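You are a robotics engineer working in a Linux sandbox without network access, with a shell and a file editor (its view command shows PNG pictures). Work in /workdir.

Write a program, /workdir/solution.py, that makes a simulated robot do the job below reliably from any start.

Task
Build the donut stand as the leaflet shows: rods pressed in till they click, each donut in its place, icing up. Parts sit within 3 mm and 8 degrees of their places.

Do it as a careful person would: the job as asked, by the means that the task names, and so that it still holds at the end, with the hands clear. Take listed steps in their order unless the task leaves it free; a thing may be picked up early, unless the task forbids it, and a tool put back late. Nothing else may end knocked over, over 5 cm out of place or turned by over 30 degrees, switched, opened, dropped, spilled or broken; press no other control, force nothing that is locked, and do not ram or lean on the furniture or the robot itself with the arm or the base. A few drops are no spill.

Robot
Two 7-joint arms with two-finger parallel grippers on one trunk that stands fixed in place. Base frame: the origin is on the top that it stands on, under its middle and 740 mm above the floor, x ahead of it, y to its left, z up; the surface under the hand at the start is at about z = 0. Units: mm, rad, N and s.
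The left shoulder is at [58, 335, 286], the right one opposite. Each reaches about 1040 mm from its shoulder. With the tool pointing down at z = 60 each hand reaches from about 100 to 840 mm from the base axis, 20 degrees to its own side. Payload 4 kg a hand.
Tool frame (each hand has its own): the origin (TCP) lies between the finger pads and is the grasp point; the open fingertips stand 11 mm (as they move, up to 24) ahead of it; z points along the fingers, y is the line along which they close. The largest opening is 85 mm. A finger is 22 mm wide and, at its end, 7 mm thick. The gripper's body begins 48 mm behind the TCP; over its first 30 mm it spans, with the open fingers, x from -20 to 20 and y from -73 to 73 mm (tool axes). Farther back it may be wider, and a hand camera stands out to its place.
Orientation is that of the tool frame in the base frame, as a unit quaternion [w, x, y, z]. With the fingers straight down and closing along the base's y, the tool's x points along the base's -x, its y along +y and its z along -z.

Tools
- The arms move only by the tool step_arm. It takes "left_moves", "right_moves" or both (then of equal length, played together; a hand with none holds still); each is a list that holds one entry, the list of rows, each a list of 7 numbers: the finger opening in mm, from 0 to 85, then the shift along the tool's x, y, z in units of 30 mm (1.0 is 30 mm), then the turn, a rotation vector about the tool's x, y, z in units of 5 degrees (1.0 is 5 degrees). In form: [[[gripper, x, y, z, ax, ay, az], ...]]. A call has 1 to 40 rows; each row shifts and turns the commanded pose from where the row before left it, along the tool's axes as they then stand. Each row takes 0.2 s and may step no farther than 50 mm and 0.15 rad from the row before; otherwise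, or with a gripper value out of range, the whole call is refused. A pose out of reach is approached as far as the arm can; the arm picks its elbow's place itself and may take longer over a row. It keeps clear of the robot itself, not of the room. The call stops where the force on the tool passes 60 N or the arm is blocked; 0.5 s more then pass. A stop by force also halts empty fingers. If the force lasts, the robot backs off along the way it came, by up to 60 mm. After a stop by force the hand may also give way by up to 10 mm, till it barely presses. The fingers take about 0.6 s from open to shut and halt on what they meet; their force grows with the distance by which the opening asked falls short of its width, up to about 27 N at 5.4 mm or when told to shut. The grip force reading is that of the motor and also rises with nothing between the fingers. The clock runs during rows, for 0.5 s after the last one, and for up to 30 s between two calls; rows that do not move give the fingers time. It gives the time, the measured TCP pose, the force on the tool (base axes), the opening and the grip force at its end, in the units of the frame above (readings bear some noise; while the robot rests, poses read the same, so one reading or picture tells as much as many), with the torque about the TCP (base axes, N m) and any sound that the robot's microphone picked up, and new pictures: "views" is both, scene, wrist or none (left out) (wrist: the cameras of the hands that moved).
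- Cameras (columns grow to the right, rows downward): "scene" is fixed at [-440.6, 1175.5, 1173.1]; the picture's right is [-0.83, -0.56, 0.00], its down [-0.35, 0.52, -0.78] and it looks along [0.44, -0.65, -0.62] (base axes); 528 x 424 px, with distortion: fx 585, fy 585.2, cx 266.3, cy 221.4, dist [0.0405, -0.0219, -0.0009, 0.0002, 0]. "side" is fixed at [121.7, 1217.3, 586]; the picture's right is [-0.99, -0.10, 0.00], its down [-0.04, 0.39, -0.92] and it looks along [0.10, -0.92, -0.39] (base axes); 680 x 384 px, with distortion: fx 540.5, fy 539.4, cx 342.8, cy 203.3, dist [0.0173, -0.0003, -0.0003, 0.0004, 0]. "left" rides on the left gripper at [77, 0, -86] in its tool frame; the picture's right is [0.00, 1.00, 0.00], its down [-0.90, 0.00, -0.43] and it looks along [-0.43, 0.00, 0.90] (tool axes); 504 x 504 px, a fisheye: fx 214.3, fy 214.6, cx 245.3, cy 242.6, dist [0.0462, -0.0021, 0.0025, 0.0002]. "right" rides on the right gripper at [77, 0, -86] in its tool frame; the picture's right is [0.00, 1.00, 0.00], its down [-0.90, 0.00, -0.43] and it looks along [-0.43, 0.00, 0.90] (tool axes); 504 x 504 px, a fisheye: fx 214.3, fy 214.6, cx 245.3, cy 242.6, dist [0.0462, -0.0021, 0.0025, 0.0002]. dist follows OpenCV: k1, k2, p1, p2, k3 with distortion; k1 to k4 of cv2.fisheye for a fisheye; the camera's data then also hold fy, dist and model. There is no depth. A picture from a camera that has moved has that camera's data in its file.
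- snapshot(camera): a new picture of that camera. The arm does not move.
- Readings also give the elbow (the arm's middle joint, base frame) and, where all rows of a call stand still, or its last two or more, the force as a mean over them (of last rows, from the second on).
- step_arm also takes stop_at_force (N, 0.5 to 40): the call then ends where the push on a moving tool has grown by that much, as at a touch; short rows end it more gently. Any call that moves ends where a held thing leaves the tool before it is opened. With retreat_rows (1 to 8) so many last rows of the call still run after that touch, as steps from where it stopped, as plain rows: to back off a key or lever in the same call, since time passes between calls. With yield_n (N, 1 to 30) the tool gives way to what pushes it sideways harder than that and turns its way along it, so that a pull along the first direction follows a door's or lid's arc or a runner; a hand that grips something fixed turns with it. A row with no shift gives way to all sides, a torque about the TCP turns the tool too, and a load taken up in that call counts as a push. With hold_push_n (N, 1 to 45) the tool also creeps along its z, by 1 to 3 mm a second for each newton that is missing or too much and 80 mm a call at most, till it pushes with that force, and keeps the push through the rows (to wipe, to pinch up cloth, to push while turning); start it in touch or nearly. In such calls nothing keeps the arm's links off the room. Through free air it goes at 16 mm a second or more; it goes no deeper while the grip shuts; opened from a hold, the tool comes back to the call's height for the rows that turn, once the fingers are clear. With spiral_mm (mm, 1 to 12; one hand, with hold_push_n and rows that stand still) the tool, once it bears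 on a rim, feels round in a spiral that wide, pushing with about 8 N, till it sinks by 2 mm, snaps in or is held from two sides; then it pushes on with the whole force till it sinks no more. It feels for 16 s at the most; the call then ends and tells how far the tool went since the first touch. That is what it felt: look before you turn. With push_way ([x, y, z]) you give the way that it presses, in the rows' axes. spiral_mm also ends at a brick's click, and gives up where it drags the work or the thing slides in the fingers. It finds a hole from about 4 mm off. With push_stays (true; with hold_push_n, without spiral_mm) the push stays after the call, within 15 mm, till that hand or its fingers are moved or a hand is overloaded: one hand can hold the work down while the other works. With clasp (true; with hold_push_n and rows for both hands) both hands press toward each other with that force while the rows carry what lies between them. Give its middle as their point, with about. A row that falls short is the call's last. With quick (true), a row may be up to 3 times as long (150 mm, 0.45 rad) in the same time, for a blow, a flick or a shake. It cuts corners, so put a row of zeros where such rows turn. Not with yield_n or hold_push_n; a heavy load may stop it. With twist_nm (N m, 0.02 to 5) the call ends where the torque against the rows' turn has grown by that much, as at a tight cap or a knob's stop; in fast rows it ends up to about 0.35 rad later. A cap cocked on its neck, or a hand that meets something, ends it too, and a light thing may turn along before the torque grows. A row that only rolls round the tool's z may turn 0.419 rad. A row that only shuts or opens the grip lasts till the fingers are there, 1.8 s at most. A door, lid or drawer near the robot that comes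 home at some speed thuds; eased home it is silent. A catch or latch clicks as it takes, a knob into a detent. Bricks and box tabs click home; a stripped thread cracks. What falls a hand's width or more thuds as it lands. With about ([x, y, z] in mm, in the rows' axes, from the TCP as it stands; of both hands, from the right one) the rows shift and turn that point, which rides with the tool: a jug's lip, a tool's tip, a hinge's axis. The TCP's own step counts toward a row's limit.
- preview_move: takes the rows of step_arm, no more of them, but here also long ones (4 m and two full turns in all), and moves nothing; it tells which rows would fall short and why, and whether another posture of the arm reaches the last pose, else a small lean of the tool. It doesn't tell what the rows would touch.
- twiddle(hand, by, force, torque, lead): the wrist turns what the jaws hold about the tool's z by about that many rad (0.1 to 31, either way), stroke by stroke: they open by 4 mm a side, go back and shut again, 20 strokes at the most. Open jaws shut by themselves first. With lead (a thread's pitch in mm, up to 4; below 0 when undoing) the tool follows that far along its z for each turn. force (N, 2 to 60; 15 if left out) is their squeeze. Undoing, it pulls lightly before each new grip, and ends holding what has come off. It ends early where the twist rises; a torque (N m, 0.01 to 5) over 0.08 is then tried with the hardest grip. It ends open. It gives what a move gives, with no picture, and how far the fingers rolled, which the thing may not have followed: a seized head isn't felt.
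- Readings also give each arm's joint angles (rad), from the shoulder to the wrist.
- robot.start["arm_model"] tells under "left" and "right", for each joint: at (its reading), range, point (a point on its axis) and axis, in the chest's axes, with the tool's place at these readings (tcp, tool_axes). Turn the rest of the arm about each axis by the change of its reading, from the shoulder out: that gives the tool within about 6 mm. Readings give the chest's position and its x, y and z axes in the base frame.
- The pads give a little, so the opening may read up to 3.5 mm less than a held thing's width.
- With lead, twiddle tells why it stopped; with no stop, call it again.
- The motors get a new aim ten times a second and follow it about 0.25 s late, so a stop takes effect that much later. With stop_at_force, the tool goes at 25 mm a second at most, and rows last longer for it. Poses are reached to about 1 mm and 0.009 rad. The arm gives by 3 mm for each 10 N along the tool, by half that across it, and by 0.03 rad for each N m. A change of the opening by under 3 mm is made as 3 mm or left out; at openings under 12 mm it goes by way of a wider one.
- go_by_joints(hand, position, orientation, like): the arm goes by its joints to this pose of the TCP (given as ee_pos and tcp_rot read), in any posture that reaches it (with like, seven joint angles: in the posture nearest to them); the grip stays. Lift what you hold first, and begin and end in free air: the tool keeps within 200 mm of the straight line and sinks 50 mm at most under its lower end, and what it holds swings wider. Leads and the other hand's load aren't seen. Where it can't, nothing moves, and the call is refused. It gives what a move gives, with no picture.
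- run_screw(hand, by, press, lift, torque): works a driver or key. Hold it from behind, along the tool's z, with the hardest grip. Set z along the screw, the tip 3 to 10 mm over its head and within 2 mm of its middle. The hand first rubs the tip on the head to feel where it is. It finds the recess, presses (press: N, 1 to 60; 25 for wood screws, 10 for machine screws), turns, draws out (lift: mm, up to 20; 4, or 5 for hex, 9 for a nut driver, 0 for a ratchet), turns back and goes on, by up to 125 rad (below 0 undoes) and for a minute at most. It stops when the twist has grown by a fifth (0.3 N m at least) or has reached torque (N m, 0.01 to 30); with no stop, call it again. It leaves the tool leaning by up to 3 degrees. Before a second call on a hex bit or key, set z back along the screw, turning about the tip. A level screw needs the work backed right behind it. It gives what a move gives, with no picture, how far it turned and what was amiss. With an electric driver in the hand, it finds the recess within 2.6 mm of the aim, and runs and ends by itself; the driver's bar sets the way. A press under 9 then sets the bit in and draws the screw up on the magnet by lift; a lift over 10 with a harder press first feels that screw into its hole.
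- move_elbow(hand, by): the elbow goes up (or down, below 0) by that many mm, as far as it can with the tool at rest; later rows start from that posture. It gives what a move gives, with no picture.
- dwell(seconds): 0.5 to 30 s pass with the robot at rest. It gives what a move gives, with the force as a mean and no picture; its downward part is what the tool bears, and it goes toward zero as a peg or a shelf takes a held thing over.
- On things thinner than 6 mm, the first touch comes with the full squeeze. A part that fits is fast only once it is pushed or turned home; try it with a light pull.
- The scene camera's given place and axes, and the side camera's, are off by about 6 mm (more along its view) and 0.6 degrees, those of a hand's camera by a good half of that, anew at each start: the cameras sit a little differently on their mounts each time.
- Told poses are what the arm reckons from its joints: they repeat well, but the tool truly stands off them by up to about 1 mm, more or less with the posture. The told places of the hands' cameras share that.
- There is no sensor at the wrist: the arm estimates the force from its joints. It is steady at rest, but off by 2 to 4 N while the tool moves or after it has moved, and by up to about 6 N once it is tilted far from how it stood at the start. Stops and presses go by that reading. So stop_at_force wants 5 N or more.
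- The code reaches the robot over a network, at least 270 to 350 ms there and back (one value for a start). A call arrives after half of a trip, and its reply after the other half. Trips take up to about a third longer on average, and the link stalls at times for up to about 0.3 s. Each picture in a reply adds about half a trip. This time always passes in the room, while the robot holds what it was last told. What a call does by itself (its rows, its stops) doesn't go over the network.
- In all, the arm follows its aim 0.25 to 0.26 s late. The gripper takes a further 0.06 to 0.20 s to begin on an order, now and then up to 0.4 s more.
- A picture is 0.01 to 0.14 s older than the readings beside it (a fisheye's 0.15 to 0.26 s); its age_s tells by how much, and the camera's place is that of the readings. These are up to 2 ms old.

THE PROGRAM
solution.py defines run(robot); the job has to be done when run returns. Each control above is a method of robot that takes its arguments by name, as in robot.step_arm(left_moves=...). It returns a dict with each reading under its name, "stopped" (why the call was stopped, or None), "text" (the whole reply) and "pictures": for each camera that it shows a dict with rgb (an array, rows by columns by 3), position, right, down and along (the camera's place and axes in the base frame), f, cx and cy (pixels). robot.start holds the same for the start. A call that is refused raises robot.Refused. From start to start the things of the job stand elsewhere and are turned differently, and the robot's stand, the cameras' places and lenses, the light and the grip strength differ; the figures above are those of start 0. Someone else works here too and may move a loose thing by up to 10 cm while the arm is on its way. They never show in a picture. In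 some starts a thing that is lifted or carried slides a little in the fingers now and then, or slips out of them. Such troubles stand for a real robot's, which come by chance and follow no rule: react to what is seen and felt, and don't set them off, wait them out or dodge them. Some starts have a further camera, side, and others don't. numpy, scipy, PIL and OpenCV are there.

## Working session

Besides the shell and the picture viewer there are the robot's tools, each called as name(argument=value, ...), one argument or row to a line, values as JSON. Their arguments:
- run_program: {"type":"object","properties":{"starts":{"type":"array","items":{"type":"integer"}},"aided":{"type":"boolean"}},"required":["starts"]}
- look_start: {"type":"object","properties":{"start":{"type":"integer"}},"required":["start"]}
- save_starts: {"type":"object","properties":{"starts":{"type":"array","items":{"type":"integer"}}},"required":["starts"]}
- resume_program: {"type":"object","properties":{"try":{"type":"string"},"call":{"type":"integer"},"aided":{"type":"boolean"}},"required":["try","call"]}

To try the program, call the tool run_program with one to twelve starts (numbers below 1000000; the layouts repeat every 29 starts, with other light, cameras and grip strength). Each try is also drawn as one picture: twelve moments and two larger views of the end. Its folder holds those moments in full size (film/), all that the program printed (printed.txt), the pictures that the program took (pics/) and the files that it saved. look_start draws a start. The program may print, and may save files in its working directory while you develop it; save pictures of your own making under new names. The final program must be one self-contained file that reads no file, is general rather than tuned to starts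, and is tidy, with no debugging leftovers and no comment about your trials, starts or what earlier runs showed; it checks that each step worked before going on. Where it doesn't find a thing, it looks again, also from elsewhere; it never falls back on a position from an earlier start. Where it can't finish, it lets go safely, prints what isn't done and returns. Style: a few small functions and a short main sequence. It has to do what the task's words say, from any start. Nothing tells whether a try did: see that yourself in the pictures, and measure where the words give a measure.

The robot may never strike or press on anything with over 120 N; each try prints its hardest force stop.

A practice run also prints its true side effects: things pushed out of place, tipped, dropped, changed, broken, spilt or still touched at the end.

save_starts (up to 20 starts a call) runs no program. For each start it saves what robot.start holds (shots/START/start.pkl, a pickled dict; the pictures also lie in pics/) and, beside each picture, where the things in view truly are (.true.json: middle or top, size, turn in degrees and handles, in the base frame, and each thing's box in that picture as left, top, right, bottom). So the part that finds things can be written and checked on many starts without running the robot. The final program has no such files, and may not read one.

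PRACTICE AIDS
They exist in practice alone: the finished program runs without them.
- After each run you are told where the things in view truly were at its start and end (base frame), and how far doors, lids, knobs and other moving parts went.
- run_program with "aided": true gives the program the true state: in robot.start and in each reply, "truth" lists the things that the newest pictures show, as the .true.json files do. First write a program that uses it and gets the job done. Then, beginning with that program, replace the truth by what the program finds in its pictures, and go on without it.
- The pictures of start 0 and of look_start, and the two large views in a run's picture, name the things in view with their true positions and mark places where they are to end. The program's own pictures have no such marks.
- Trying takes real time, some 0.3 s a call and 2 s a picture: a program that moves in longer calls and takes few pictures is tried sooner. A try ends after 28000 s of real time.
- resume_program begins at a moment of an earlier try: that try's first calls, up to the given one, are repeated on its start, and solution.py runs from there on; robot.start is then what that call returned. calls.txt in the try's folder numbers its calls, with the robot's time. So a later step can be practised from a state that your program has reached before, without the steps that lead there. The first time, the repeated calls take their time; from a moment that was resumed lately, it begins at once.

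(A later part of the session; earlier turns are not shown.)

```bash
cd /workdir && cat src/p1_model.py src/p2_arm.py
```

```text
"""Builds the donut stand: rods, discs, donuts, finials and sign, in the leaflet's order."""
import functools
import itertools
from dataclasses import dataclass

import cv2
import numpy as np
from scipy.ndimage import map_coordinates
from scipy.optimize import least_squares
from scipy.spatial.transform import Rotation as Rot

# ---------------------------------------------------------------- the kit (mm, degrees)

UP = np.array([0.0, 0.0, 1.0])
BASE_TOP, RACK_TOP, TRAY_TOP = 24.0, 20.0, 5.0
BUSHES = {'left': (-95, 16), 'middle': (0, 16), 'right': (95, 16)}
SLOT = (0, -51.1)
SEAT = {'rod': 8.0, 'sign': 6.0}
CAP_DEPTH = 19.0

# name: kind, width, height, place in the rack
KIT = {
    'short rod': ('rod', 8, 100, (-70, 64, 4)),
    'medium rod': ('rod', 8, 126, (0, 64, 4)),
    'long rod': ('rod', 8, 152, (70, 64, 4)),
    'horseshoe': ('finial', 23, 65, (-70, -70, RACK_TOP)),
    'trophy': ('finial', 23, 65, (0, -70, RACK_TOP)),
    'rose': ('finial', 23, 65, (70, -70, RACK_TOP)),
    'sign': ('sign', 72, 37, (0, -120, 4)),
    'disc': ('disc', 56, 11, None),
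    'chocolate': ('donut', 54, 26, None),
    'strawberry': ('donut', 54, 26, None),
    'vanilla': ('donut', 54, 26, None),
}
STEPS = [
    ('medium rod', 'left'), ('long rod', 'middle'), ('short rod', 'right'),
    ('disc', 'left'), ('disc', 'middle'), ('disc', 'right'),
    ('strawberry', 'left'), ('chocolate', 'middle'), ('vanilla', 'right'),
    ('vanilla', 'left'), ('strawberry', 'middle'), ('chocolate', 'right'),
    ('chocolate', 'left'), ('vanilla', 'middle'), ('strawberry', 'middle'),
    ('rose', 'right'), ('horseshoe', 'left'), ('trophy', 'middle'),
    ('sign', 'slot'),
]


class Trouble(Exception):
    """A step did not go as it should."""


@dataclass(eq=False)
class Part:
    """A part of the kit; foot is the middle of its underside."""
    name: str
    foot: np.ndarray
    yaw: float = 0.0

    def __post_init__(self):
        self.kind, self.width, self.height, _ = KIT[self.name]

    def blocks(self):
        """Upright rounded boxes round it: x, y, yaw, half length, half width, radius, top."""
        x, y, z = self.foot
        if self.kind == 'sign':
            return [(x, y, self.yaw, 36, 3, 0, z + self.height)]
        if self.kind == 'finial':
            return [(x, y, 0, 0, 0, 11.5, z + 22), (x, y, self.yaw, 21, 7, 0, z + self.height)]
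        if self.kind == 'donut':
            return [(x, y, 0, 0, 0, 27, z + 19), (x, y, 0, 0, 0, 21, z + self.height)]
        return [(x, y, 0, 0, 0, self.width / 2, z + self.height)]

    def shells(self):
        """Point sets whose convex hulls hold it."""
        for x, y, yaw, length, width, radius, top in self.blocks():
            rim = circle(radius + 2, 12) + np.sign(circle(1, 12)) * [length, width, 0]
            yield at((x, y, yaw), [*(rim + self.foot[2] * UP), *(rim + top * UP)])


def spin(yaw):
    return Rot.from_euler('z', yaw, degrees=True)


def at(frame, points):
    """Points given in a frame (x, y, yaw) on the table, in the robot's base frame."""
    return spin(frame[2]).apply(np.array(points, float)) + [frame[0], frame[1], 0]


def circle(radius, count=24):
    return radius * spin((np.arange(count)[:, None] + 0.5) * 360 / count).apply([1, 0, 0])


def unit(v):
    return v / np.linalg.norm(v, axis=-1, keepdims=True)


def apart(a, b):
    return float(np.hypot(a[0] - b[0], a[1] - b[1]))


# ---------------------------------------------------------------- arms

SIGN = {'left': 1, 'right': -1}
UPPER_ARM, FOREARM, WRIST_TO_TCP = 421.0, 314.0, 309.5


def attitude(yaw, pitch=0.0):
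    """Fingers down, the camera facing along yaw; a pitch below 0 brings the camera on top."""
    return Rot.from_euler('ZY', [yaw, -pitch], degrees=True) * Rot.from_quat([0, 1, 0, 0])


def posture(side, point, turn, swivel=0.0):
    """Joint angles for a tool pose, the elbow swivelled from on top, and their room to their ends."""
    def zyz(m):
        return np.arctan2(m[1, 2], m[0, 2]), np.arccos(np.clip(m[2, 2], -1, 1)), np.arctan2(m[2, 1], -m[2, 0])

    s = SIGN[side]
    wrist = point - WRIST_TO_TCP * turn.apply(UP) - [60, 330 * s, 286]
    span, bearing = np.linalg.norm(wrist), np.arctan2(wrist[1], wrist[0])
    elbow = np.arccos(np.clip((span ** 2 - UPPER_ARM ** 2 - FOREARM ** 2) / (2 * UPPER_ARM * FOREARM), -1, 1))
    lift = np.arccos(wrist[2] / span) - np.arcsin(min(1, FOREARM * np.sin(elbow) / span))
    upper = Rot.from_rotvec(swivel * wrist / span) * Rot.from_euler('ZY', [bearing, lift])
    a, b, c = zyz(upper.as_matrix()) if swivel else (bearing, lift, 0.0)
    if abs(c) > np.pi / 2:
        a, b, c = a - np.pi * np.sign(a), -b, c - np.pi * np.sign(c)
    roll, flex, twist = zyz(((upper * Rot.from_euler('y', elbow)).inv() * turn * spin(180)).as_matrix())
    room = min((span - 247) / 80, (728 - span) / 60, 2.0 - flex, flex - 0.3, 2.5 - abs(roll),
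               2.85 - abs(twist), 2.0 - abs(bearing), (np.hypot(*wrist[:2]) - 150) / 100)
    return [-s * a, b, s * c, elbow, s * roll, flex, s * twist], room


def fingertip(opening):
    """How far the fingertips stand ahead of the TCP."""
    return np.interp(opening, [0, 25, 55, 72, 85], [24, 23.5, 20, 15.5, 11])


def box(x0, x1, y0, y1, z0, z1):
    """Points on a box's surface."""
    ticks = [np.linspace(a, b, int((b - a) / 7) + 2) for a, b in ((x0, x1), (y0, y1), (z0, z1))]
    grid = np.stack(np.meshgrid(*ticks), -1).reshape(-1, 3)
    return grid[((grid == grid.min(0)) | (grid == grid.max(0))).any(1)]


def gripper(opening):
    """The gripper's pieces, as points in the tool frame."""
    half, tip = opening / 2, fingertip(opening)
    knee, root = np.array([0, half + 30, tip - 40]), np.array([0, 66, -68])
    outer = np.vstack([box(-14, 14, -14, 0, -3, 0) + p for p in np.linspace(knee, root, 8)])
    inner = np.vstack([box(-19, 19, 0, 10, -3, 0) + p for p in np.linspace([0, half + 3, tip - 38], [0, 12, -70], 8)])
    finger = [box(-11, 11, half, half + 9, tip - 37, tip), outer, inner]
    return finger + [p * [1, -1, 1] for p in finger] + [box(-20, 20, -36, 36, -78, -48),
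                                                        box(-32, 32, -42, 42, -100, -78)]


@functools.cache
def hull(opening):
    """Points all over the hand, its camera and the wrist, in the tool frame."""
    wrist = [circle(38 if z > -150 else 48, 30) + z * UP for z in range(-100, -330, -10)]
    return np.vstack([*gripper(opening), *wrist, box(-56, -30, -22, 22, -120, -80), box(66, 97, -14, 14, -112, -80),
                      box(38, 70, -10, 10, -122, -102), box(35, 85, -45, 45, -165, -135)])


def clearance(points, blocks):
    """The least distance of the points from the blocks."""
    blocks = np.array(blocks, float)
    blocks = blocks[np.hypot(*(blocks[:, :2] - points[0, :2]).T) - blocks[:, 3:6].sum(1) < 330]
    x, y, yaw, length, width, radius, top = blocks.T[..., None]
    dx, dy, c, s = points[:, 0] - x, points[:, 1] - y, np.cos(np.radians(yaw)), np.sin(np.radians(yaw))
    beside = np.hypot(np.maximum(abs(dx * c + dy * s) - length, 0), np.maximum(abs(dy * c - dx * s) - width, 0))
    return np.maximum(beside - radius, points[:, 2] - top).min(initial=100)


def best_posture(side, points, turn):
    """The posture at the first point that keeps most room at all of them, and that room."""
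    best = None, -np.inf
    for swivel in (0.0, 0.45, -0.45):
        found = [posture(side, point, turn, swivel) for point in points]
        room = min(0.45, *(r for _, r in found)) - 0.1 * abs(swivel)
        if room > best[1]:
            best = found[0][0], room
        if room > 0.35:
            break
    return best


def aloft(side, point, turn, height):
    """The point raised to travel height, and drawn toward the shoulder if it is far out."""
    high = np.array([point[0], point[1], max(height, point[2])])
    wrist = high - WRIST_TO_TCP * turn.apply(UP) - [60, 330 * SIGN[side], 286]
    excess = np.hypot(*wrist[:2]) - np.sqrt(650 ** 2 - wrist[2] ** 2)
    return high - max(0, excess) * unit(wrist * [1, 1, 0])


class Arm:
    """One arm: its last readings, the pose that it was last told, and its camera's mounting error."""

    def __init__(self, robot, side):
        self.robot, self.side = robot, side
        self.read(robot.start)
        self.aim, self.facing, self.opening = self.point, self.turn, 85.0
        self.mounting = np.zeros(6)

    def read(self, reply):
        w, x, y, z = reply[f'{self.side}_tcp_rot']
        self.point, self.turn = np.array(reply[f'{self.side}_ee_pos'], float), Rot.from_quat([x, y, z, w])
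        self.width, self.squeeze = reply[f'{self.side}_gripper_width'], reply[f'{self.side}_finger_force']
        self.force, self.text = np.array(reply[f'{self.side}_wrist_force'], float), reply['text']
        self.stopped = bool(reply['stopped'])

    def step(self, rows, **feel):
        rows = [[float(v) for v in (self.opening, *row)] for row in rows]
        self.read(self.robot.step_arm(**{f'{self.side}_moves': [rows]}, **feel))

    def move(self, point, stride=40, **feel):
        """Goes straight to the point; tells whether it got there without a stop."""
        way = point - self.aim
        if np.linalg.norm(way) < 0.05:
            return True
        count = int(np.clip(np.ceil(np.linalg.norm(way) / stride), 1, 40))
        self.step([[*self.facing.inv().apply(way) / count / 30, 0, 0, 0]] * count, **feel)
        if 'out of reach' in self.text:
            self.aim, self.facing = self.point, self.turn
            raise Trouble(f'the {self.side} hand does not reach {point.round()}')
        self.aim = self.aim + way * np.clip((self.point - self.aim) @ way / (way @ way), 0, 1) if self.stopped else point
        return not self.stopped

    def face(self, turn):
        """Turns the tool a little, on the spot."""
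        way = (self.facing.inv() * turn).as_rotvec(degrees=True)
        count = int(np.linalg.norm(way) / 8) + 1
        self.step([[0, 0, 0, *way / count / 5]] * count)
        self.facing = turn

    def grip(self, opening):
        self.opening = opening
        self.step([[0] * 6] * 3)

    def ease(self, point, **feel):
        """Moves to a point below, making up for how far the hand now stands beside its aim."""
        return self.move(point - (self.point - self.aim) * [1, 1, 0], 10, **feel)

    def swing(self, point, turn, onward=()):
        """Goes through free air by the joints, into a posture that also suits the onward points."""
        x, y, z, w = turn.as_quat().tolist()
        like = [float(q) for q in best_posture(self.side, [point, *onward], turn)[0]]
        try:
            self.read(self.robot.go_by_joints(hand=self.side, position=point.tolist(), orientation=[w, x, y, z],
                                              like=like))
        except self.robot.Refused:
            return False
        self.aim, self.facing = (self.point, self.turn) if self.stopped else (point, turn)
        return True

    def jump(self, point, turn, onward=()):
        """Swings to a pose, if need be by way of one high in front of the shoulder."""
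        front = np.array([380.0, 260.0 * SIGN[self.side], 380.0])
        if not (self.swing(point, turn, onward) or self.swing(front, attitude(180)) and self.swing(point, turn, onward)):
            raise Trouble(f'the {self.side} arm finds no way to {point.round()}')

    def look(self):
        return Picture(self.robot.snapshot(camera=self.side)['pictures'][self.side], self)

    def park(self):
        spot = np.array([200.0, 650.0 * SIGN[self.side], 350.0])
        if np.linalg.norm(self.point - spot) > 20:
            self.jump(spot, attitude(-120 * SIGN[self.side]))
```

```bash
cd /workdir && cat src/p6_plan.py src/p7_job.py src/dbg.py
```

```text
# ---------------------------------------------------------------- choosing how to take and set a part

ROBOT_BLOCKS = [(0, 0, 0, 0, 0, 58, 80), (-20, 0, 0, 95, 34, 0, 110), (-100, 0, 0, 100, 0, 25, 2000),
                (60, 330, 0, 0, 0, 56, 400), (60, -330, 0, 0, 0, 56, 400)]
ALL_ROUND = tuple(range(0, 360, 20))


@dataclass
class Grasp:
    """A way to hold a part. The offset leads from its foot to the TCP, with x along the camera's heading."""
    pitch: float
    offset: np.ndarray
    width: float
    slack: float
    headings: tuple = ALL_ROUND
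    cost: float = 0.0


@dataclass
class Approach:
    """A vertical way down to a part or its place: from top by clear to low."""
    cost: float
    heading: float
    turn: Rot
    top: np.ndarray
    clear: np.ndarray
    low: np.ndarray


def tip_offset(pitch, width, above, along=0.0):
    """The offset that brings the pads' lowest corners so far above the part's foot."""
    lean = np.radians(abs(pitch))
    return np.array([along - pitch / 7, 0, above + fingertip(width) * np.cos(lean) + 11 * np.sin(lean)])


def grasps(part):
    if part.kind == 'rod':
        return [Grasp(p, part.height * UP - attitude(0, p).apply([-0.6 * p, 0, -43]), 8, 16, cost=abs(p) / 20)
                for p in (0, -10, 10, -20, 20)]
    if part.kind == 'finial':
        return [Grasp(p, tip_offset(p, 23, 4), 23, 14, (0, 180), abs(p) / 50) for p in (0, -12, 12, -24, 24, -34)]
    if part.kind == 'sign':
        faces = [Grasp(p, tip_offset(p, 6, 25, -np.sign(p) * end), 6, 10, (0, 180))
                 for p, end in ((14, 29), (20, 29), (20, 22), (26, 22)) for p in (p, -p)]
        return faces + [Grasp(p, tip_offset(p, 72, 26), 72, 13, (90, 270)) for p in (12, 20, 30, -38)]
    above = 2 if part.kind == 'disc' else 5
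    return [Grasp(p, tip_offset(p, part.width, above), part.width, 13, cost=cost)
            for p, cost in ((-36, 0), (-28, 0.1), (0, 0.2), (-15, 0.3))]


def gap_at(point, turn, opening, blocks):
    """How far the hand stays from the blocks and from the leaflet that leans at the back of the bench."""
    points = point + turn.apply(hull(opening))
    leaflet = 0.85 * (435 + 0.6 * points[:, 2] - points[:, 0])
    return min(clearance(points, blocks), leaflet[points[:, 2] < 275].min(initial=100))


def approach(side, part, grasp, heading, blocks):
    """The approach to the part from a heading, or None where the arm or the hand has no room."""
    turn, low = attitude(part.yaw + heading, grasp.pitch), part.foot + spin(part.yaw + heading).apply(grasp.offset)
    tops = [(apart(block, low), block[6]) for block in blocks if block[6] < 300] + [(0, part.foot[2] + part.height)]
    clear = low + UP * max(60, max(top for distance, top in tops if distance < 130) + 15 - part.foot[2])
    top = aloft(side, clear, turn, max(160, *(top for _, top in tops)) + 60 + grasp.offset[2])
    room = best_posture(side, [top, clear, low], turn)[1]
    gap = gap_at(low, turn, min(85, grasp.width + grasp.slack), blocks) if room > -0.04 else 0
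    return Approach(6 / (gap + 1) + 0.15 / (room + 0.1), heading, turn, top, clear, low) if gap > 1.5 else None


def let_go_early(goal, grasp, rod):
    """How far above its place a ring must be let go, so that the rod does not reach the hand."""
    points = grasp.offset + attitude(0, grasp.pitch).apply(hull(grasp.width))
    roof = points[np.hypot(points[:, 0], points[:, 1]) < 8, 2].min(initial=500)
    return max(0.0, rod.foot[2] + rod.height + 6 - roof - goal.foot[2])


def setting(side, goal, grasp, built, blocks, headings):
    """The approaches to a part's place."""
    rods = [part for part in built if part.kind == 'rod' and apart(part.foot, goal.foot) < 10]
    early = let_go_early(goal, grasp, rods[0]) if goal.kind in ('disc', 'donut') else 0
    raised = Part(goal.name, goal.foot + early * UP, goal.yaw)
    ways = [way for heading in headings if (way := approach(side, raised, grasp, heading, blocks))]
    for way in ways:
        way.cost += early / 25
    return ways


def turning_cost(part, taken, set_down):
    """Finials must keep their front; the sign reads the same from both sides."""
    return 0 if taken == set_down else {'finial': np.inf, 'sign': 3}.get(part.kind, 0)


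# ---------------------------------------------------------------- the bench


class Bench:
    """What is known of the bench: the base, the rack, the loose parts and those that are built in."""

    def __init__(self, robot):
        self.arms = {side: Arm(robot, side) for side in SIGN}
        self.base = self.rack = self.busy = None
        self.loose, self.built, self.fences = [], [], []

    def use(self, side):
        """Gives the arm, with the other out of its way."""
        if self.busy != side:
            self.arms['left' if side == 'right' else 'right'].park()
        self.busy = side
        return self.arms[side]

    def blocks(self, without=None):
        parts = [part for part in self.loose + self.built if part is not without]
        return ROBOT_BLOCKS + self.fences + [block for part in parts for block in part.blocks()]

    def look(self, arm, without=None, held=None):
        """A picture in which what the parts hide is marked."""
        picture = arm.look()
        for part in self.loose + self.built + ([held] if held else []):
            for shell in part.shells() if part is not without else ():
                picture.hide(shell)
        return picture

    def goal(self, name, place):
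        """The part as it is to sit."""
        kind = KIT[name][0]
        foot = at(self.base, [*BUSHES.get(place, SLOT), SEAT.get(kind, BASE_TOP)])
        pile = [part for part in self.built if apart(part.foot, foot) < 10]
        if kind == 'finial':
            foot[2] = pile[0].foot[2] + pile[0].height - CAP_DEPTH
        elif kind in ('disc', 'donut'):
            foot[2] += sum(part.height for part in pile[1:])
        return Part(name, foot, self.base[2])

    def move_frame(self, which, frame, riders):
        """Takes a new frame for the base or the rack; what stands on it goes along."""
        old = getattr(self, which)
        for part in riders:
            part.foot = at(frame, spin(-old[2]).apply(part.foot - [old[0], old[1], 0]))
            part.yaw += frame[2] - old[2]
        setattr(self, which, np.array(frame[:3]))


def calibration_views(bench, side):
    """Poses above the base from well spread headings, as pairs of a high and a low point."""
    middle, chosen = at(bench.base, [0, 0, BASE_TOP]), []
    for pitch, count in ((0, 3), (-30, 2)):
        views = []
        for yaw in range(0, 360, 15):
            turn = attitude(yaw, pitch)
            low = aloft(side, middle - turn.apply([50, 0, 110]), turn, 0)
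            high = aloft(side, low, turn, 250)
            if (turn.inv().apply(middle - low)[0] > 20 and best_posture(side, [high, low], turn)[1] > 0.1
                    and min(gap_at(p, turn, 85, bench.blocks()) for p in (low, (low + high) / 2)) > 20):
                views.append((yaw, turn, high, low))
        chosen += max(itertools.combinations(views, min(count, len(views))), key=lambda group: min(
            (abs((a[0] - b[0] + 180) % 360 - 180) for a, b in itertools.combinations(group, 2)), default=0))
    return chosen


def calibrate_arm(bench, side):
    arm, pictures, poses = bench.use(side), [], []
    for _, turn, high, low in calibration_views(bench, side):
        if not arm.swing(high, turn, [low]):
            continue
        for point in ([high, low] if not pictures else [low]):
            arm.move(point)
            picture = arm.look()
            frame = spot_base(picture, bench.base, 120)[1]
            pose, share = fit(picture, [(BRASS_EDGE, BLUE, 1)], [*frame, 0], [4, 4, 2, 4])
            if share > 0.6:
                pictures.append(picture)
                poses.append(pose)
        arm.move(high)
    if len(pictures) < 3:
        raise Trouble(f'the {side} camera does not see the base well')
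    arm.mounting[:], bench.base = calibrate(pictures, poses)


def ring_parts(pictures, name, count):
    """The clearest discs or donuts of a kind, each as seen from nearest above."""
    floor, top = (RACK_TOP, 31) if name == 'disc' else (TRAY_TOP, 26)
    found = []
    for picture in pictures:
        camera = picture.pose()[0]
        found += [(score - apart(place, camera) / 1500, place) for score, place in
                  spot_rings(picture, name, np.array([270, camera[1], top]), 300)]
    parts = []
    for score, place in sorted(found, key=lambda f: -f[0]):
        if all(apart(place, part.foot) > 40 for part in parts):
            parts.append(Part(name, np.array([*place[:2], floor])))
    return parts[:count]


def survey(bench):
    """Finds everything from high above and calibrates both cameras on the base."""
    for arm in bench.arms.values():
        arm.move(aloft(arm.side, arm.aim, arm.facing, 300))
    pictures = []
    for side, y in (('right', -620), ('right', -200), ('left', 220)):
        bench.use(side).jump(np.array([330.0, y, 330.0]), attitude(180))
        pictures.append(bench.arms[side].look())

    def clearest(spot):
        return max((spot(p, [270, p.pose()[0][1]], 260) for p in pictures), key=lambda found: found[0])[1]

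    def take_stock():
        bench.rack = clearest(spot_rack)
        bench.loose = [Part(name, at(bench.rack, place), bench.rack[2]) for name, (*_, place) in KIT.items() if place]
        for name in ('disc', 'chocolate', 'strawberry', 'vanilla'):
            bench.loose += ring_parts(pictures, name, 3)
        left = max(part.foot[1] for part in bench.loose)
        right = at(bench.rack, RACK_EDGE[:, 0])[:, 1].min()
        bench.fences = [(300, left + 295, 0, 500, 200, 0, 100), (300, right - 230, 0, 500, 200, 0, 70)]

    bench.base = clearest(spot_base)
    take_stock()
    for side in ('left', 'right'):
        calibrate_arm(bench, side)
    take_stock()


# ---------------------------------------------------------------- taking a part


@dataclass
class Load:
    """A part in a hand; its foot lies at inside, in the tool frame."""
    arm: Arm
    part: Part
    grasp: Grasp
    heading: float
    inside: np.ndarray

    def now(self):
        """The part where it is just now."""
        yaw = np.degrees(np.arctan2(*self.arm.turn.apply([0, 1, 0])[1::-1])) - 90 - self.heading
        return Part(self.part.name, self.arm.point + self.arm.turn.apply(self.inside), yaw)

    def tcp(self, foot):
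        return foot - self.arm.facing.apply(self.inside)


def choose(bench, name, place):
    """The part, arm, grasp and approach that leave most room both at the part and at its place."""
    goal, options = bench.goal(name, place), []
    for side, grasp in itertools.product(SIGN, grasps(goal)):
        settings = setting(side, goal, grasp, bench.built, bench.blocks(), grasp.headings)
        for part in [part for part in bench.loose if part.name == name and settings]:
            blocks = bench.blocks(part)
            for way in filter(None, (approach(side, part, grasp, heading, blocks) for heading in grasp.headings)):
                onward = min(s.cost + turning_cost(part, way.heading, s.heading) for s in settings)
                options.append((way.cost + onward + grasp.cost + 0.3 * (side != bench.busy), part, side, grasp, way))
    options = [option for option in options if option[0] < np.inf]
    if not options:
        raise Trouble(f'no hand has room to bring the {name}')
    return min(options, key=lambda option: option[0])[1:]


def measure_rack(bench, picture):
    guess = [*bench.rack, 0]
    pose, share = fit(picture, [(far_sides(RACK_EDGE, guess, picture), BLUE, 1)], guess, [4, 4, 2, 0.5], (7, 4, 2))
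    note('rack', pose - guess, share)
    if share < 0.5:
        raise Trouble('the rack is not where it was')
    bench.move_frame('rack', pose, [part for part in bench.loose if KIT[part.name][3]])


def measure_ring(picture, part, reach):
    """Where a disc or donut is, within reach of where it is thought to be; None if it is not there."""
    found = spot_rings(picture, part.name, part.foot + UP * min(part.height, 21), reach)
    if not found:
        return None
    guess = Part(part.name, np.array([*found[0][1][:2], part.foot[2]]))
    pose, share = fit(picture, [(outline(guess, picture), None, 1)], [*guess.foot[:2], 0, guess.foot[2]],
                      [2, 2, 0.01, 0.3], (4, 2))
    note('ring', found[0][0], guess.foot - part.foot, pose[[0, 1, 3]] - part.foot, share)
    return np.array([*pose[:2], part.foot[2]]) if share > 0.4 else guess.foot


def take(bench, name, place):
    part, side, grasp, way = choose(bench, name, place)
    note('take', name, side, grasp.pitch, grasp.width, way.heading, way.cost)
    arm = bench.use(side)
    arm.grip(min(85, grasp.width + grasp.slack))
    arm.jump(way.top, way.turn, [way.clear, way.low])
    arm.move(way.clear)
    arm.move(way.low + 70 * UP)
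    picture = bench.look(arm, without=None if KIT[name][3] else part)
    if KIT[name][3]:
        measure_rack(bench, picture)
        arm.face(attitude(part.yaw + way.heading, grasp.pitch))
    elif (foot := measure_ring(picture, part, 25)) is not None:
        part.foot = foot
    else:
        raise Trouble(f'the {name} is not where it was')
    low = part.foot + spin(part.yaw + way.heading).apply(grasp.offset)
    arm.move(low + 55 * UP)
    arm.move(low + 40 * UP)
    if not arm.ease(low, stop_at_force=8):
        raise Trouble(f'the fingers met something on the way to the {name}')
    arm.grip(49 if part.kind == 'donut' else 0)
    note('grip', arm.width, arm.squeeze, arm.point - low)
    if abs(arm.width - grasp.width + 2) > 5:
        raise Trouble(f'the fingers missed the {name}')
    load = Load(arm, part, grasp, way.heading, arm.turn.inv().apply(part.foot - arm.point))
    load.inside -= np.array([0, load.inside[1], 0])
    bench.loose.remove(part)
    arm.move(low + 25 * UP, 8)
    arm.move(low + way.clear - way.low)
    arm.move(way.top)
    return load


# ---------------------------------------------------------------- setting a part


def measure_base(bench, picture):
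    guess = [*bench.base, 0]
    edges = [(BRASS_EDGE, BLUE, 1), (far_sides(BASE_EDGE, guess, picture), -(RED + GREEN + BLUE) / 3, 0.7)]
    pose, share = fit(picture, edges, guess, [2, 2, 0.5, 1], (4, 2))
    note('base', pose - guess, share)
    if share < 0.4:
        raise Trouble('the base is not where it was')
    bench.move_frame('base', pose, bench.built)


def thread(load, mouth, depth):
    """Lowers the part's foot through the mouth by depth, feeling for the hole if it lands on the rim."""
    arm = load.arm
    arm.move(load.tcp(mouth + 14 * UP))
    arm.move(load.tcp(mouth + 6 * UP), 8)
    end = load.tcp(mouth - depth * UP)
    if not arm.ease(end, stop_at_force=6) and load.now().foot[2] > mouth[2] - 3 and load.part.kind != 'donut':
        note('rim', load.now().foot - mouth, arm.force)
        arm.step([[0] * 6] * 3, hold_push_n=10, spiral_mm=4, push_way=arm.facing.inv().apply(-UP).tolist())
        arm.aim = arm.point
        if load.now().foot[2] < mouth[2] - 1.5:
            arm.move(np.array([*arm.aim[:2], min(end[2], arm.aim[2])]), 10, stop_at_force=6)
    note('threaded', load.now().foot - mouth, depth, arm.force)
    return mouth[2] - load.now().foot[2]


def press_home(arm):
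    """Presses a rod down, a little harder each time, till it clicks."""
    for _ in range(9):
        if 'snap' in arm.text or arm.force[2] > 50:
            break
        arm.move(arm.aim - 3 * UP)
    note('pressed', arm.point, arm.force)
    if 'snap' not in arm.text:
        raise Trouble('the rod did not click')


def set_down(bench, load, place):
    arm, part, grasp = load.arm, load.part, load.grasp
    ways = setting(arm.side, bench.goal(part.name, place), grasp, bench.built, bench.blocks(), grasp.headings)
    way = min(ways, key=lambda way: way.cost + turning_cost(part, load.heading, way.heading))
    note('set', place, way.heading, way.cost)
    load.heading = way.heading
    goal = bench.goal(part.name, place)
    early = way.low[2] - grasp.offset[2] - goal.foot[2]
    rods = [rod for rod in bench.built if rod.kind == 'rod' and apart(rod.foot, goal.foot) < 10]
    level = rods[0].foot[2] + rods[0].height if rods else BASE_TOP
    arm.jump(way.top, way.turn, [way.clear, way.low])
    arm.move(way.clear)
    arm.move(load.tcp(np.array([*goal.foot[:2], level + (20 if rods else 45)])))
    picture = bench.look(arm)
    if part.kind in ('disc', 'donut'):
        foot = measure_ring(picture, load.now(), 12)
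        if foot is not None:
            load.inside = arm.turn.inv().apply(foot - arm.point)
    for shell in load.now().shells():
        picture.hide(shell)
    measure_base(bench, picture)
    goal = bench.goal(part.name, place)
    arm.face(attitude(goal.yaw + way.heading, grasp.pitch))
    depth = level - goal.foot[2] - early + {'rod': 2, 'disc': -0.5, 'donut': -1.5, 'finial': 3, 'sign': 3}[part.kind]
    if thread(load, np.array([*goal.foot[:2], level]), depth) < 6:
        raise Trouble(f'the {part.name} does not go in')
    if part.kind == 'rod':
        press_home(arm)
        arm.move(arm.point)
    arm.grip(min(85, grasp.width + grasp.slack))
    bench.built.append(goal)
    arm.move(arm.aim + 15 * UP, 8)
    arm.move(np.array([*arm.aim[:2], way.clear[2]]))
    arm.look()
    arm.move(way.top)


def run(robot):
    bench = Bench(robot)
    try:
        survey(bench)
        for name, place in STEPS:
            set_down(bench, take(bench, name, place), place)
    except Trouble as trouble:
        print('Not finished:', trouble)
        return
    for arm in bench.arms.values():
        arm.park()


import pickle as _pk, traceback as _tb
_LOG=open('log.txt','w'); _DATA=[]; _S={'n':0,'t':0,'bench':None}
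_SKIP=('chest','ee_pos','tcp_rot','wrist_force','ft_torque','gripper_width','finger_force','time_s','elbow','joint angles','joints allow','mean force')
def _f(a):
    if isinstance(a,(np.ndarray,list,tuple)): return '['+' '.join(_f(x) for x in a)+']'
    return f'{a:.2f}' if isinstance(a,(float,np.floating)) else str(a)
def note(*a): _LOG.write(f"#{_S['n']} t{_S['t']:.0f} "+' '.join(_f(x) for x in a)+'\n'); _LOG.flush()
class _Spy:
    def __init__(s,r): s.r=r; s.start=r.start; s.Refused=r.Refused
    def __getattr__(s,k):
        def call(**kw):
            try: rep=getattr(s.r,k)(**kw)
            except s.Refused as e: _S['n']+=1; note('REFUSED',k,e); raise
            _S['n']+=1; _S['t']=rep.get('time_s',_S['t']); _S['truth']=rep.get('truth')
            if k!='snapshot':
                x=' | '.join(l for l in rep['text'].split('\n') if l.strip() and not any(q in l for q in _SKIP))
                side=kw.get('hand') or ('left' if 'left_moves' in kw else 'right')
                if k!='preview_move': note(' .',k[:4],side[0],rep[side+'_ee_pos'],'F',rep[side+'_wrist_force'],'w',rep[side+'_gripper_width'],rep[side+'_finger_force'],x[:400])
            return rep
        return call
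_look=Arm.look
def _spy_look(arm):
    p=_look(arm); b=_S['bench']
    _DATA.append(dict(n=_S['n'],side=arm.side,pic=p.shot,point=arm.point,turn=arm.turn.as_quat(),width=arm.width,mounting=arm.mounting.copy(),truth=_S['truth'],base=b.base,rack=b.rack,
        loose=[(q.name,q.foot.copy(),q.yaw) for q in b.loose],built=[(q.name,q.foot.copy(),q.yaw) for q in b.built],step=_S.get('step')))
    note('picture',len(_DATA)-1)
    return p
Arm.look=_spy_look
_init=Bench.__init__
def _spy_init(b,r): _init(b,r); _S['bench']=b
Bench.__init__=_spy_init
_run=run
def run(robot):
    try: _run(_Spy(robot))
    except Exception: print(_tb.format_exc()[-900:])
    finally: _pk.dump(_DATA,open('data.pkl','wb'))
```

```bash
cd /workdir && cat src/p3_picture.py src/p4_find.py src/p5_edges.py
```

```text
# ---------------------------------------------------------------- pictures


class Picture:
    """A hand camera's picture, with what the hand and other things hide in it."""

    def __init__(self, shot, arm):
        self.shot, self.mounting = shot, arm.mounting
        rgb = cv2.GaussianBlur(shot['rgb'].astype(np.float32), (0, 0), 0.6)
        grey = (rgb.min(2) > 0.72 * rgb.max(2)) & (rgb.min(2) > 80) & (rgb.max(2) < 245)
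        tint = np.median(rgb[grey] / rgb[grey].mean(1, keepdims=True), 0)
        self.rgb = rgb / tint.astype(np.float32)
        self.open = np.zeros(rgb.shape[:2], np.uint8)
        cv2.circle(self.open, (round(shot['cx']), round(shot['cy'])), 240, 1, -1)
        for piece in gripper(arm.width):
            self.hide(arm.point + arm.turn.apply(piece))

    def pose(self, mounting=None):
        """The camera's place and axes, corrected by its mounting error (mm, degrees)."""
        error = self.mounting if mounting is None else mounting
        axes = np.array([self.shot['right'], self.shot['down'], self.shot['along']], float)
        return self.shot['position'] + error[:3] @ axes, Rot.from_rotvec(-error[3:], degrees=True).as_matrix() @ axes

    def project(self, points, mounting=None):
        place, axes = self.pose(mounting)
        local = (points - place) @ axes.T
        off = np.hypot(local[..., 0], local[..., 1]) + 1e-9
        angle = np.arctan2(off, local[..., 2])
        bent = angle * np.polyval([*self.shot['dist'][::-1], 1], np.minimum(angle, 1.6) ** 2) / off
        return local[..., :2] * bent[..., None] * [self.shot['f'], self.shot['fy']] + [self.shot['cx'], self.shot['cy']]

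    def hide(self, points):
        cv2.fillConvexPoly(self.open, cv2.convexHull(self.project(points).round().astype(np.int32)), 0)

    def read(self, pixels, layers=None):
        """Colours at the pixels, and whether each is in plain view."""
        grid = pixels.reshape(-1, pixels.shape[-2], 2).astype(np.float32)
        values = cv2.remap(self.rgb if layers is None else layers, grid, None, cv2.INTER_LINEAR)
        seen = cv2.remap(self.open, grid, None, cv2.INTER_NEAREST) > 0
        return values.reshape(*pixels.shape[:-1], -1), seen.reshape(pixels.shape[:-1])

    def plan(self, middle, reach, cell):
        """The level plane round the middle as seen from above: its points, colours and what is seen."""
        ticks = np.arange(-reach, reach + cell / 2, cell)
        points = middle + np.stack([*np.meshgrid(ticks, ticks), np.zeros((len(ticks),) * 2)], -1)
        return points, *self.read(self.project(points))


# ---------------------------------------------------------------- finding things by colour

# log red/green, log blue/green, least and most brightness
COLOURS = {
    'strawberry': (0.45, 0.12, 90, 300), 'vanilla': (0.06, -0.12, 120, 300), 'chocolate': (0.37, -0.17, 45, 190),
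    'disc': (0.22, -0.37, 105, 300), 'rack': (0.2, -0.14, 35, 135),
}


def field(x0, x1, y0, y1, pitch=6):
    xs, ys = (np.linspace(a, b, int((b - a) / pitch) + 1) for a, b in ((x0, x1), (y0, y1)))
    return np.array([(x, y, 0) for x in xs for y in ys])


def border(x0, x1, y0, y1, pitch=6):
    points = field(x0, x1, y0, y1, pitch)
    return points[np.isin(points[:, 0], (x0, x1)) | np.isin(points[:, 1], (y0, y1))]


def likeness(rgb, name):
    """How much each pixel looks like the named thing, 0 to 1."""
    red, blue, least, most = COLOURS[name]
    logs, bright = np.log(rgb + 3), rgb.max(-1)
    off = np.hypot(logs[..., 0] - logs[..., 1] - red, logs[..., 2] - logs[..., 1] - blue)
    return np.clip(1.6 - off / 0.09, 0, 1) * np.clip(np.minimum(bright - least, most - bright) / 20, 0, 1)


def search(picture, layers, marks, middle, reach, yaws=(0,), cell=3.0):
    """Scores a pattern of marks (points, layer, weight) at all places; gives places, scores and yaws."""
    half = int(max(np.linalg.norm(points, axis=1).max() for points, _, _ in marks) / cell) + 2
    places, rgb, seen = picture.plan(middle, (round(reach / cell) + half) * cell, cell)
    maps = np.dstack(layers(rgb, seen)).astype(np.float32)
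    scores = []
    for yaw in yaws:
        kernel = np.zeros((2 * half + 1, 2 * half + 1, maps.shape[2]), np.float32)
        for points, layer, weight in marks:
            x, y, _ = (spin(yaw).apply(points) / cell + half).round().astype(int).T
            np.add.at(kernel, (y, x, layer), weight / len(points))
        scores.append(cv2.matchTemplate(maps, kernel, cv2.TM_CCORR))
    places = places[half:-half, half:-half]
    on_bench = (places[..., 0] > 40) & (places[..., 0] < 470)
    return places, np.max(scores, 0) * on_bench, np.array(yaws)[np.argmax(scores, 0)]


def best_frame(places, scores, yaws):
    best = np.unravel_index(scores.argmax(), scores.shape)
    return scores[best], np.array([*places[best][:2], yaws[best]], float)


def spot_base(picture, middle, reach):
    """A white slab with three dark bushes and a dark slot; gives a score and its frame."""
    bushes = np.vstack([circle(3, 6) + [*bush, 0] for bush in BUSHES.values()])
    marks = [(field(-135, 135, -35, 55, 15), 0, 0.5), (border(-138, 138, -62, 61), 0, 1.0),
             (border(-153, 153, -76, 76), 0, -0.6), (field(-34, 34, -54, -48, 3), 0, -0.5), (bushes, 0, -0.4)]
    return best_frame(*search(picture, lambda rgb, seen: [np.where(seen, np.minimum(rgb[..., 2] / 210, 1), 0.6)],
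                              marks, np.array([*middle[:2], BASE_TOP]), reach, range(0, 360, 3)))


def spot_rack(picture, middle, reach, yaws=range(0, 360, 4)):
    """A dark wooden board, at first with three oak discs across it; gives a score and its frame."""
    discs = np.vstack([circle(16, 10) + [x, 0, 0] for x in (-75, 0, 75)])
    marks = [(field(-95, 95, -130, 78, 15), 0, 0.5), (border(-98, 98, -134, 81), 0, 0.5),
             (border(-112, 112, -148, 95), 0, -0.5), (discs, 1, 0.5)]
    return best_frame(*search(picture, lambda rgb, seen: [likeness(rgb, 'rack') * seen, likeness(rgb, 'disc') * seen],
                              marks, np.array([*middle[:2], RACK_TOP + 3]), reach, yaws))


def spot_rings(picture, name, middle, reach):
    """The discs, or donuts of one icing, whose tops lie at the middle's height; gives scores and places."""
    body = np.vstack([circle(radius, 36) for radius in (11, 15, 19, 22, 24)])
    marks = [(body, 0, 1.0), (np.vstack([circle(30, 36), circle(34, 36)]), 0, -1.0), (circle(1.5, 4), 0, -0.25)]
    places, scores, _ = search(picture, lambda rgb, seen: [np.where(seen, likeness(rgb, name), 0.2)], marks,
                               middle, reach, cell=1.5)
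    scores = cv2.GaussianBlur(scores, (0, 0), 1)
    peaks = (scores == cv2.dilate(scores, np.ones((35, 35)))) & (scores > 0.3)
    return sorted(zip(scores[peaks], places[peaks]), key=lambda found: -found[0])


# ---------------------------------------------------------------- measuring things by their edges


def round_edge(centre, radius, count=24):
    """An edge as rows of a point, its outward way and its way along."""
    out = circle(1, count)
    return np.stack([centre + radius * out, out, np.cross(UP, out)], 1)


def straight_edge(start, end, out, pitch=4):
    start, end = np.array(start, float), np.array(end, float)
    points = np.linspace(start, end, int(np.linalg.norm(end - start) / pitch) + 3)[1:-1]
    return np.stack(np.broadcast_arrays(points, np.array(out, float), unit(end - start)), 1)


def square_edge(x0, x1, y0, y1, z, pitch=4):
    return np.vstack([straight_edge((x0, y, z), (x1, y, z), (0, s, 0), pitch) for y, s in ((y0, -1), (y1, 1))] +
                     [straight_edge((x, y0, z), (x, y1, z), (s, 0, 0), pitch) for x, s in ((x0, -1), (x1, 1))])


def placed(edge, pose):
    """The edge moved to a pose: x, y, yaw and a rise."""
    moved = edge @ spin(pose[2]).as_matrix().T
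    moved[:, 0] += [pose[0], pose[1], pose[3]]
    return moved


def far_sides(edge, pose, picture):
    """Those parts of a slab's top edge whose side faces are turned away from the camera."""
    moved = placed(edge, pose)
    return edge[((picture.pose()[0] - moved[:, 0]) * moved[:, 1]).sum(1) < 0]


def outline(part, picture):
    """The edge of a round part as the camera sees it, in the part's own frame."""
    edge = round_edge([0, 0, 0], 1, 48)
    out, sight = edge[:, 1], unit(part.foot - picture.pose()[0])
    normal = unit(out - UP * (out @ sight / sight[2])[:, None])
    if part.kind == 'donut':
        bulge = np.array([10.5, 10.5, 13])
        edge[:, 0] = 16 * out + 13 * UP + unit(normal * bulge) * bulge
    else:
        edge[:, 0] = part.width / 2 * out + UP * min(part.height, 22) * (normal[:, 2:] > 0)
    edge[:, 1] = normal
    return edge


def trace(picture, edge, reach, rise):
    """Finds the edge in the picture, up to reach pixels across it: pixels, normals, and which are sound.

    Across it, outward, the colours weighted by rise grow; with no rise any change of colour counts."""
    pixels = picture.project(edge[:, 0])
    normals = unit(picture.project(edge[:, 0] + 0.1 * edge[:, 2]) - pixels)[:, ::-1] * [1, -1]
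    normals *= np.sign(((picture.project(edge[:, 0] + 0.1 * edge[:, 1]) - pixels) * normals).sum(1))[:, None]
    steps = np.arange(-reach - 1, reach + 1.1, 0.5)
    rgb, seen = picture.read(pixels[:, None] + steps[:, None] * normals[:, None])
    change = rgb[:, 4:] - rgb[:, :-4]
    change = np.linalg.norm(change, axis=2) / 1.7 if rise is None else change @ rise
    best = change[:, 1:-1].argmax(1) + 1
    before, peak, after = (change[np.arange(len(best)), best + k] for k in (-1, 0, 1))
    offset = steps[best + 2] + 0.25 * (before - after) / np.minimum(before - 2 * peak + after, -1e-6)
    sound = (peak > 14) & (peak >= before) & (peak >= after)
    return pixels + offset[:, None] * normals, normals, sound & seen.all(1), seen.all(1)


def misfit(picture, edge, traced, mounting=None):
    pixels, normals, sound, _ = traced
    return ((picture.project(edge[sound, 0], mounting) - pixels[sound]) * normals[sound]).sum(1)


def fit(picture, edges, guess, leeway, reaches=(5, 3, 2)):
    """Fits a thing's edges (edge, rise, weight) from a guessed pose that may be off by about leeway.

    Gives the pose and the share of the edge in view that was found."""
    guess, leeway = np.array(guess, float), np.array(leeway, float)
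    pose, edges = guess, [edge for edge in edges if len(edge[0])]
    for reach in reaches:
        traces = [trace(picture, placed(edge, pose), reach, rise) for edge, rise, _ in edges]

        def errors(shift):
            return [misfit(picture, placed(edge, guess + shift * leeway), traced) * weight
                    for (edge, _, weight), traced in zip(edges, traces)]

        shift = least_squares(lambda s: np.concatenate([*errors(s), 0.5 * s]), (pose - guess) / leeway,
                              loss='soft_l1' if reach > 2 else 'cauchy', f_scale=0.5, x_scale=1 / leeway).x
        pose = guess + shift * leeway
    found = sum((abs(error) < 0.9 * weight).sum() for error, (_, _, weight) in zip(errors(shift), edges))
    return pose, found / max(sum(traced[3].sum() for traced in traces), 0.2 * sum(len(e[0]) for e in edges))


BRASS_EDGE = np.vstack([square_edge(-38.7, 38.7, SLOT[1] - 6.7, SLOT[1] + 6.7, BASE_TOP, 3)] +
                       [round_edge([*bush, BASE_TOP], 8.3) for bush in BUSHES.values()])
BASE_EDGE = square_edge(-144.2, 144.2, -66.85, 66.85, BASE_TOP, 6)
RACK_EDGE = square_edge(-104.3, 104.3, -138.7, 89.2, RACK_TOP)
RED, GREEN, BLUE = np.eye(3)


def calibrate(pictures, frames):
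    """The camera's mounting error and the base's frame, from views of the base's brass from several sides."""
    traces = [trace(p, placed(BRASS_EDGE, pose), 2, BLUE) for p, pose in zip(pictures, frames)]

    def errors(x):
        mounting, frame, slips = x[:6], x[6:9], x[9:].reshape(-1, 4)
        views = [misfit(picture, placed(BRASS_EDGE, np.append(frame, 0) + slip * [1, 1, 0.15, 1]), traced, mounting)
                 for picture, traced, slip in zip(pictures, traces, slips)]
        return np.concatenate([*views, 1.0 * x[9:], 0.15 * mounting[:3], 1.0 * mounting[3:]])

    start = np.concatenate([np.zeros(6), frames[0][:3], np.zeros(4 * len(pictures))])
    start = least_squares(errors, start).x
    x = least_squares(errors, start, loss='soft_l1', f_scale=0.5).x
    return x[:6], x[6:9]
```

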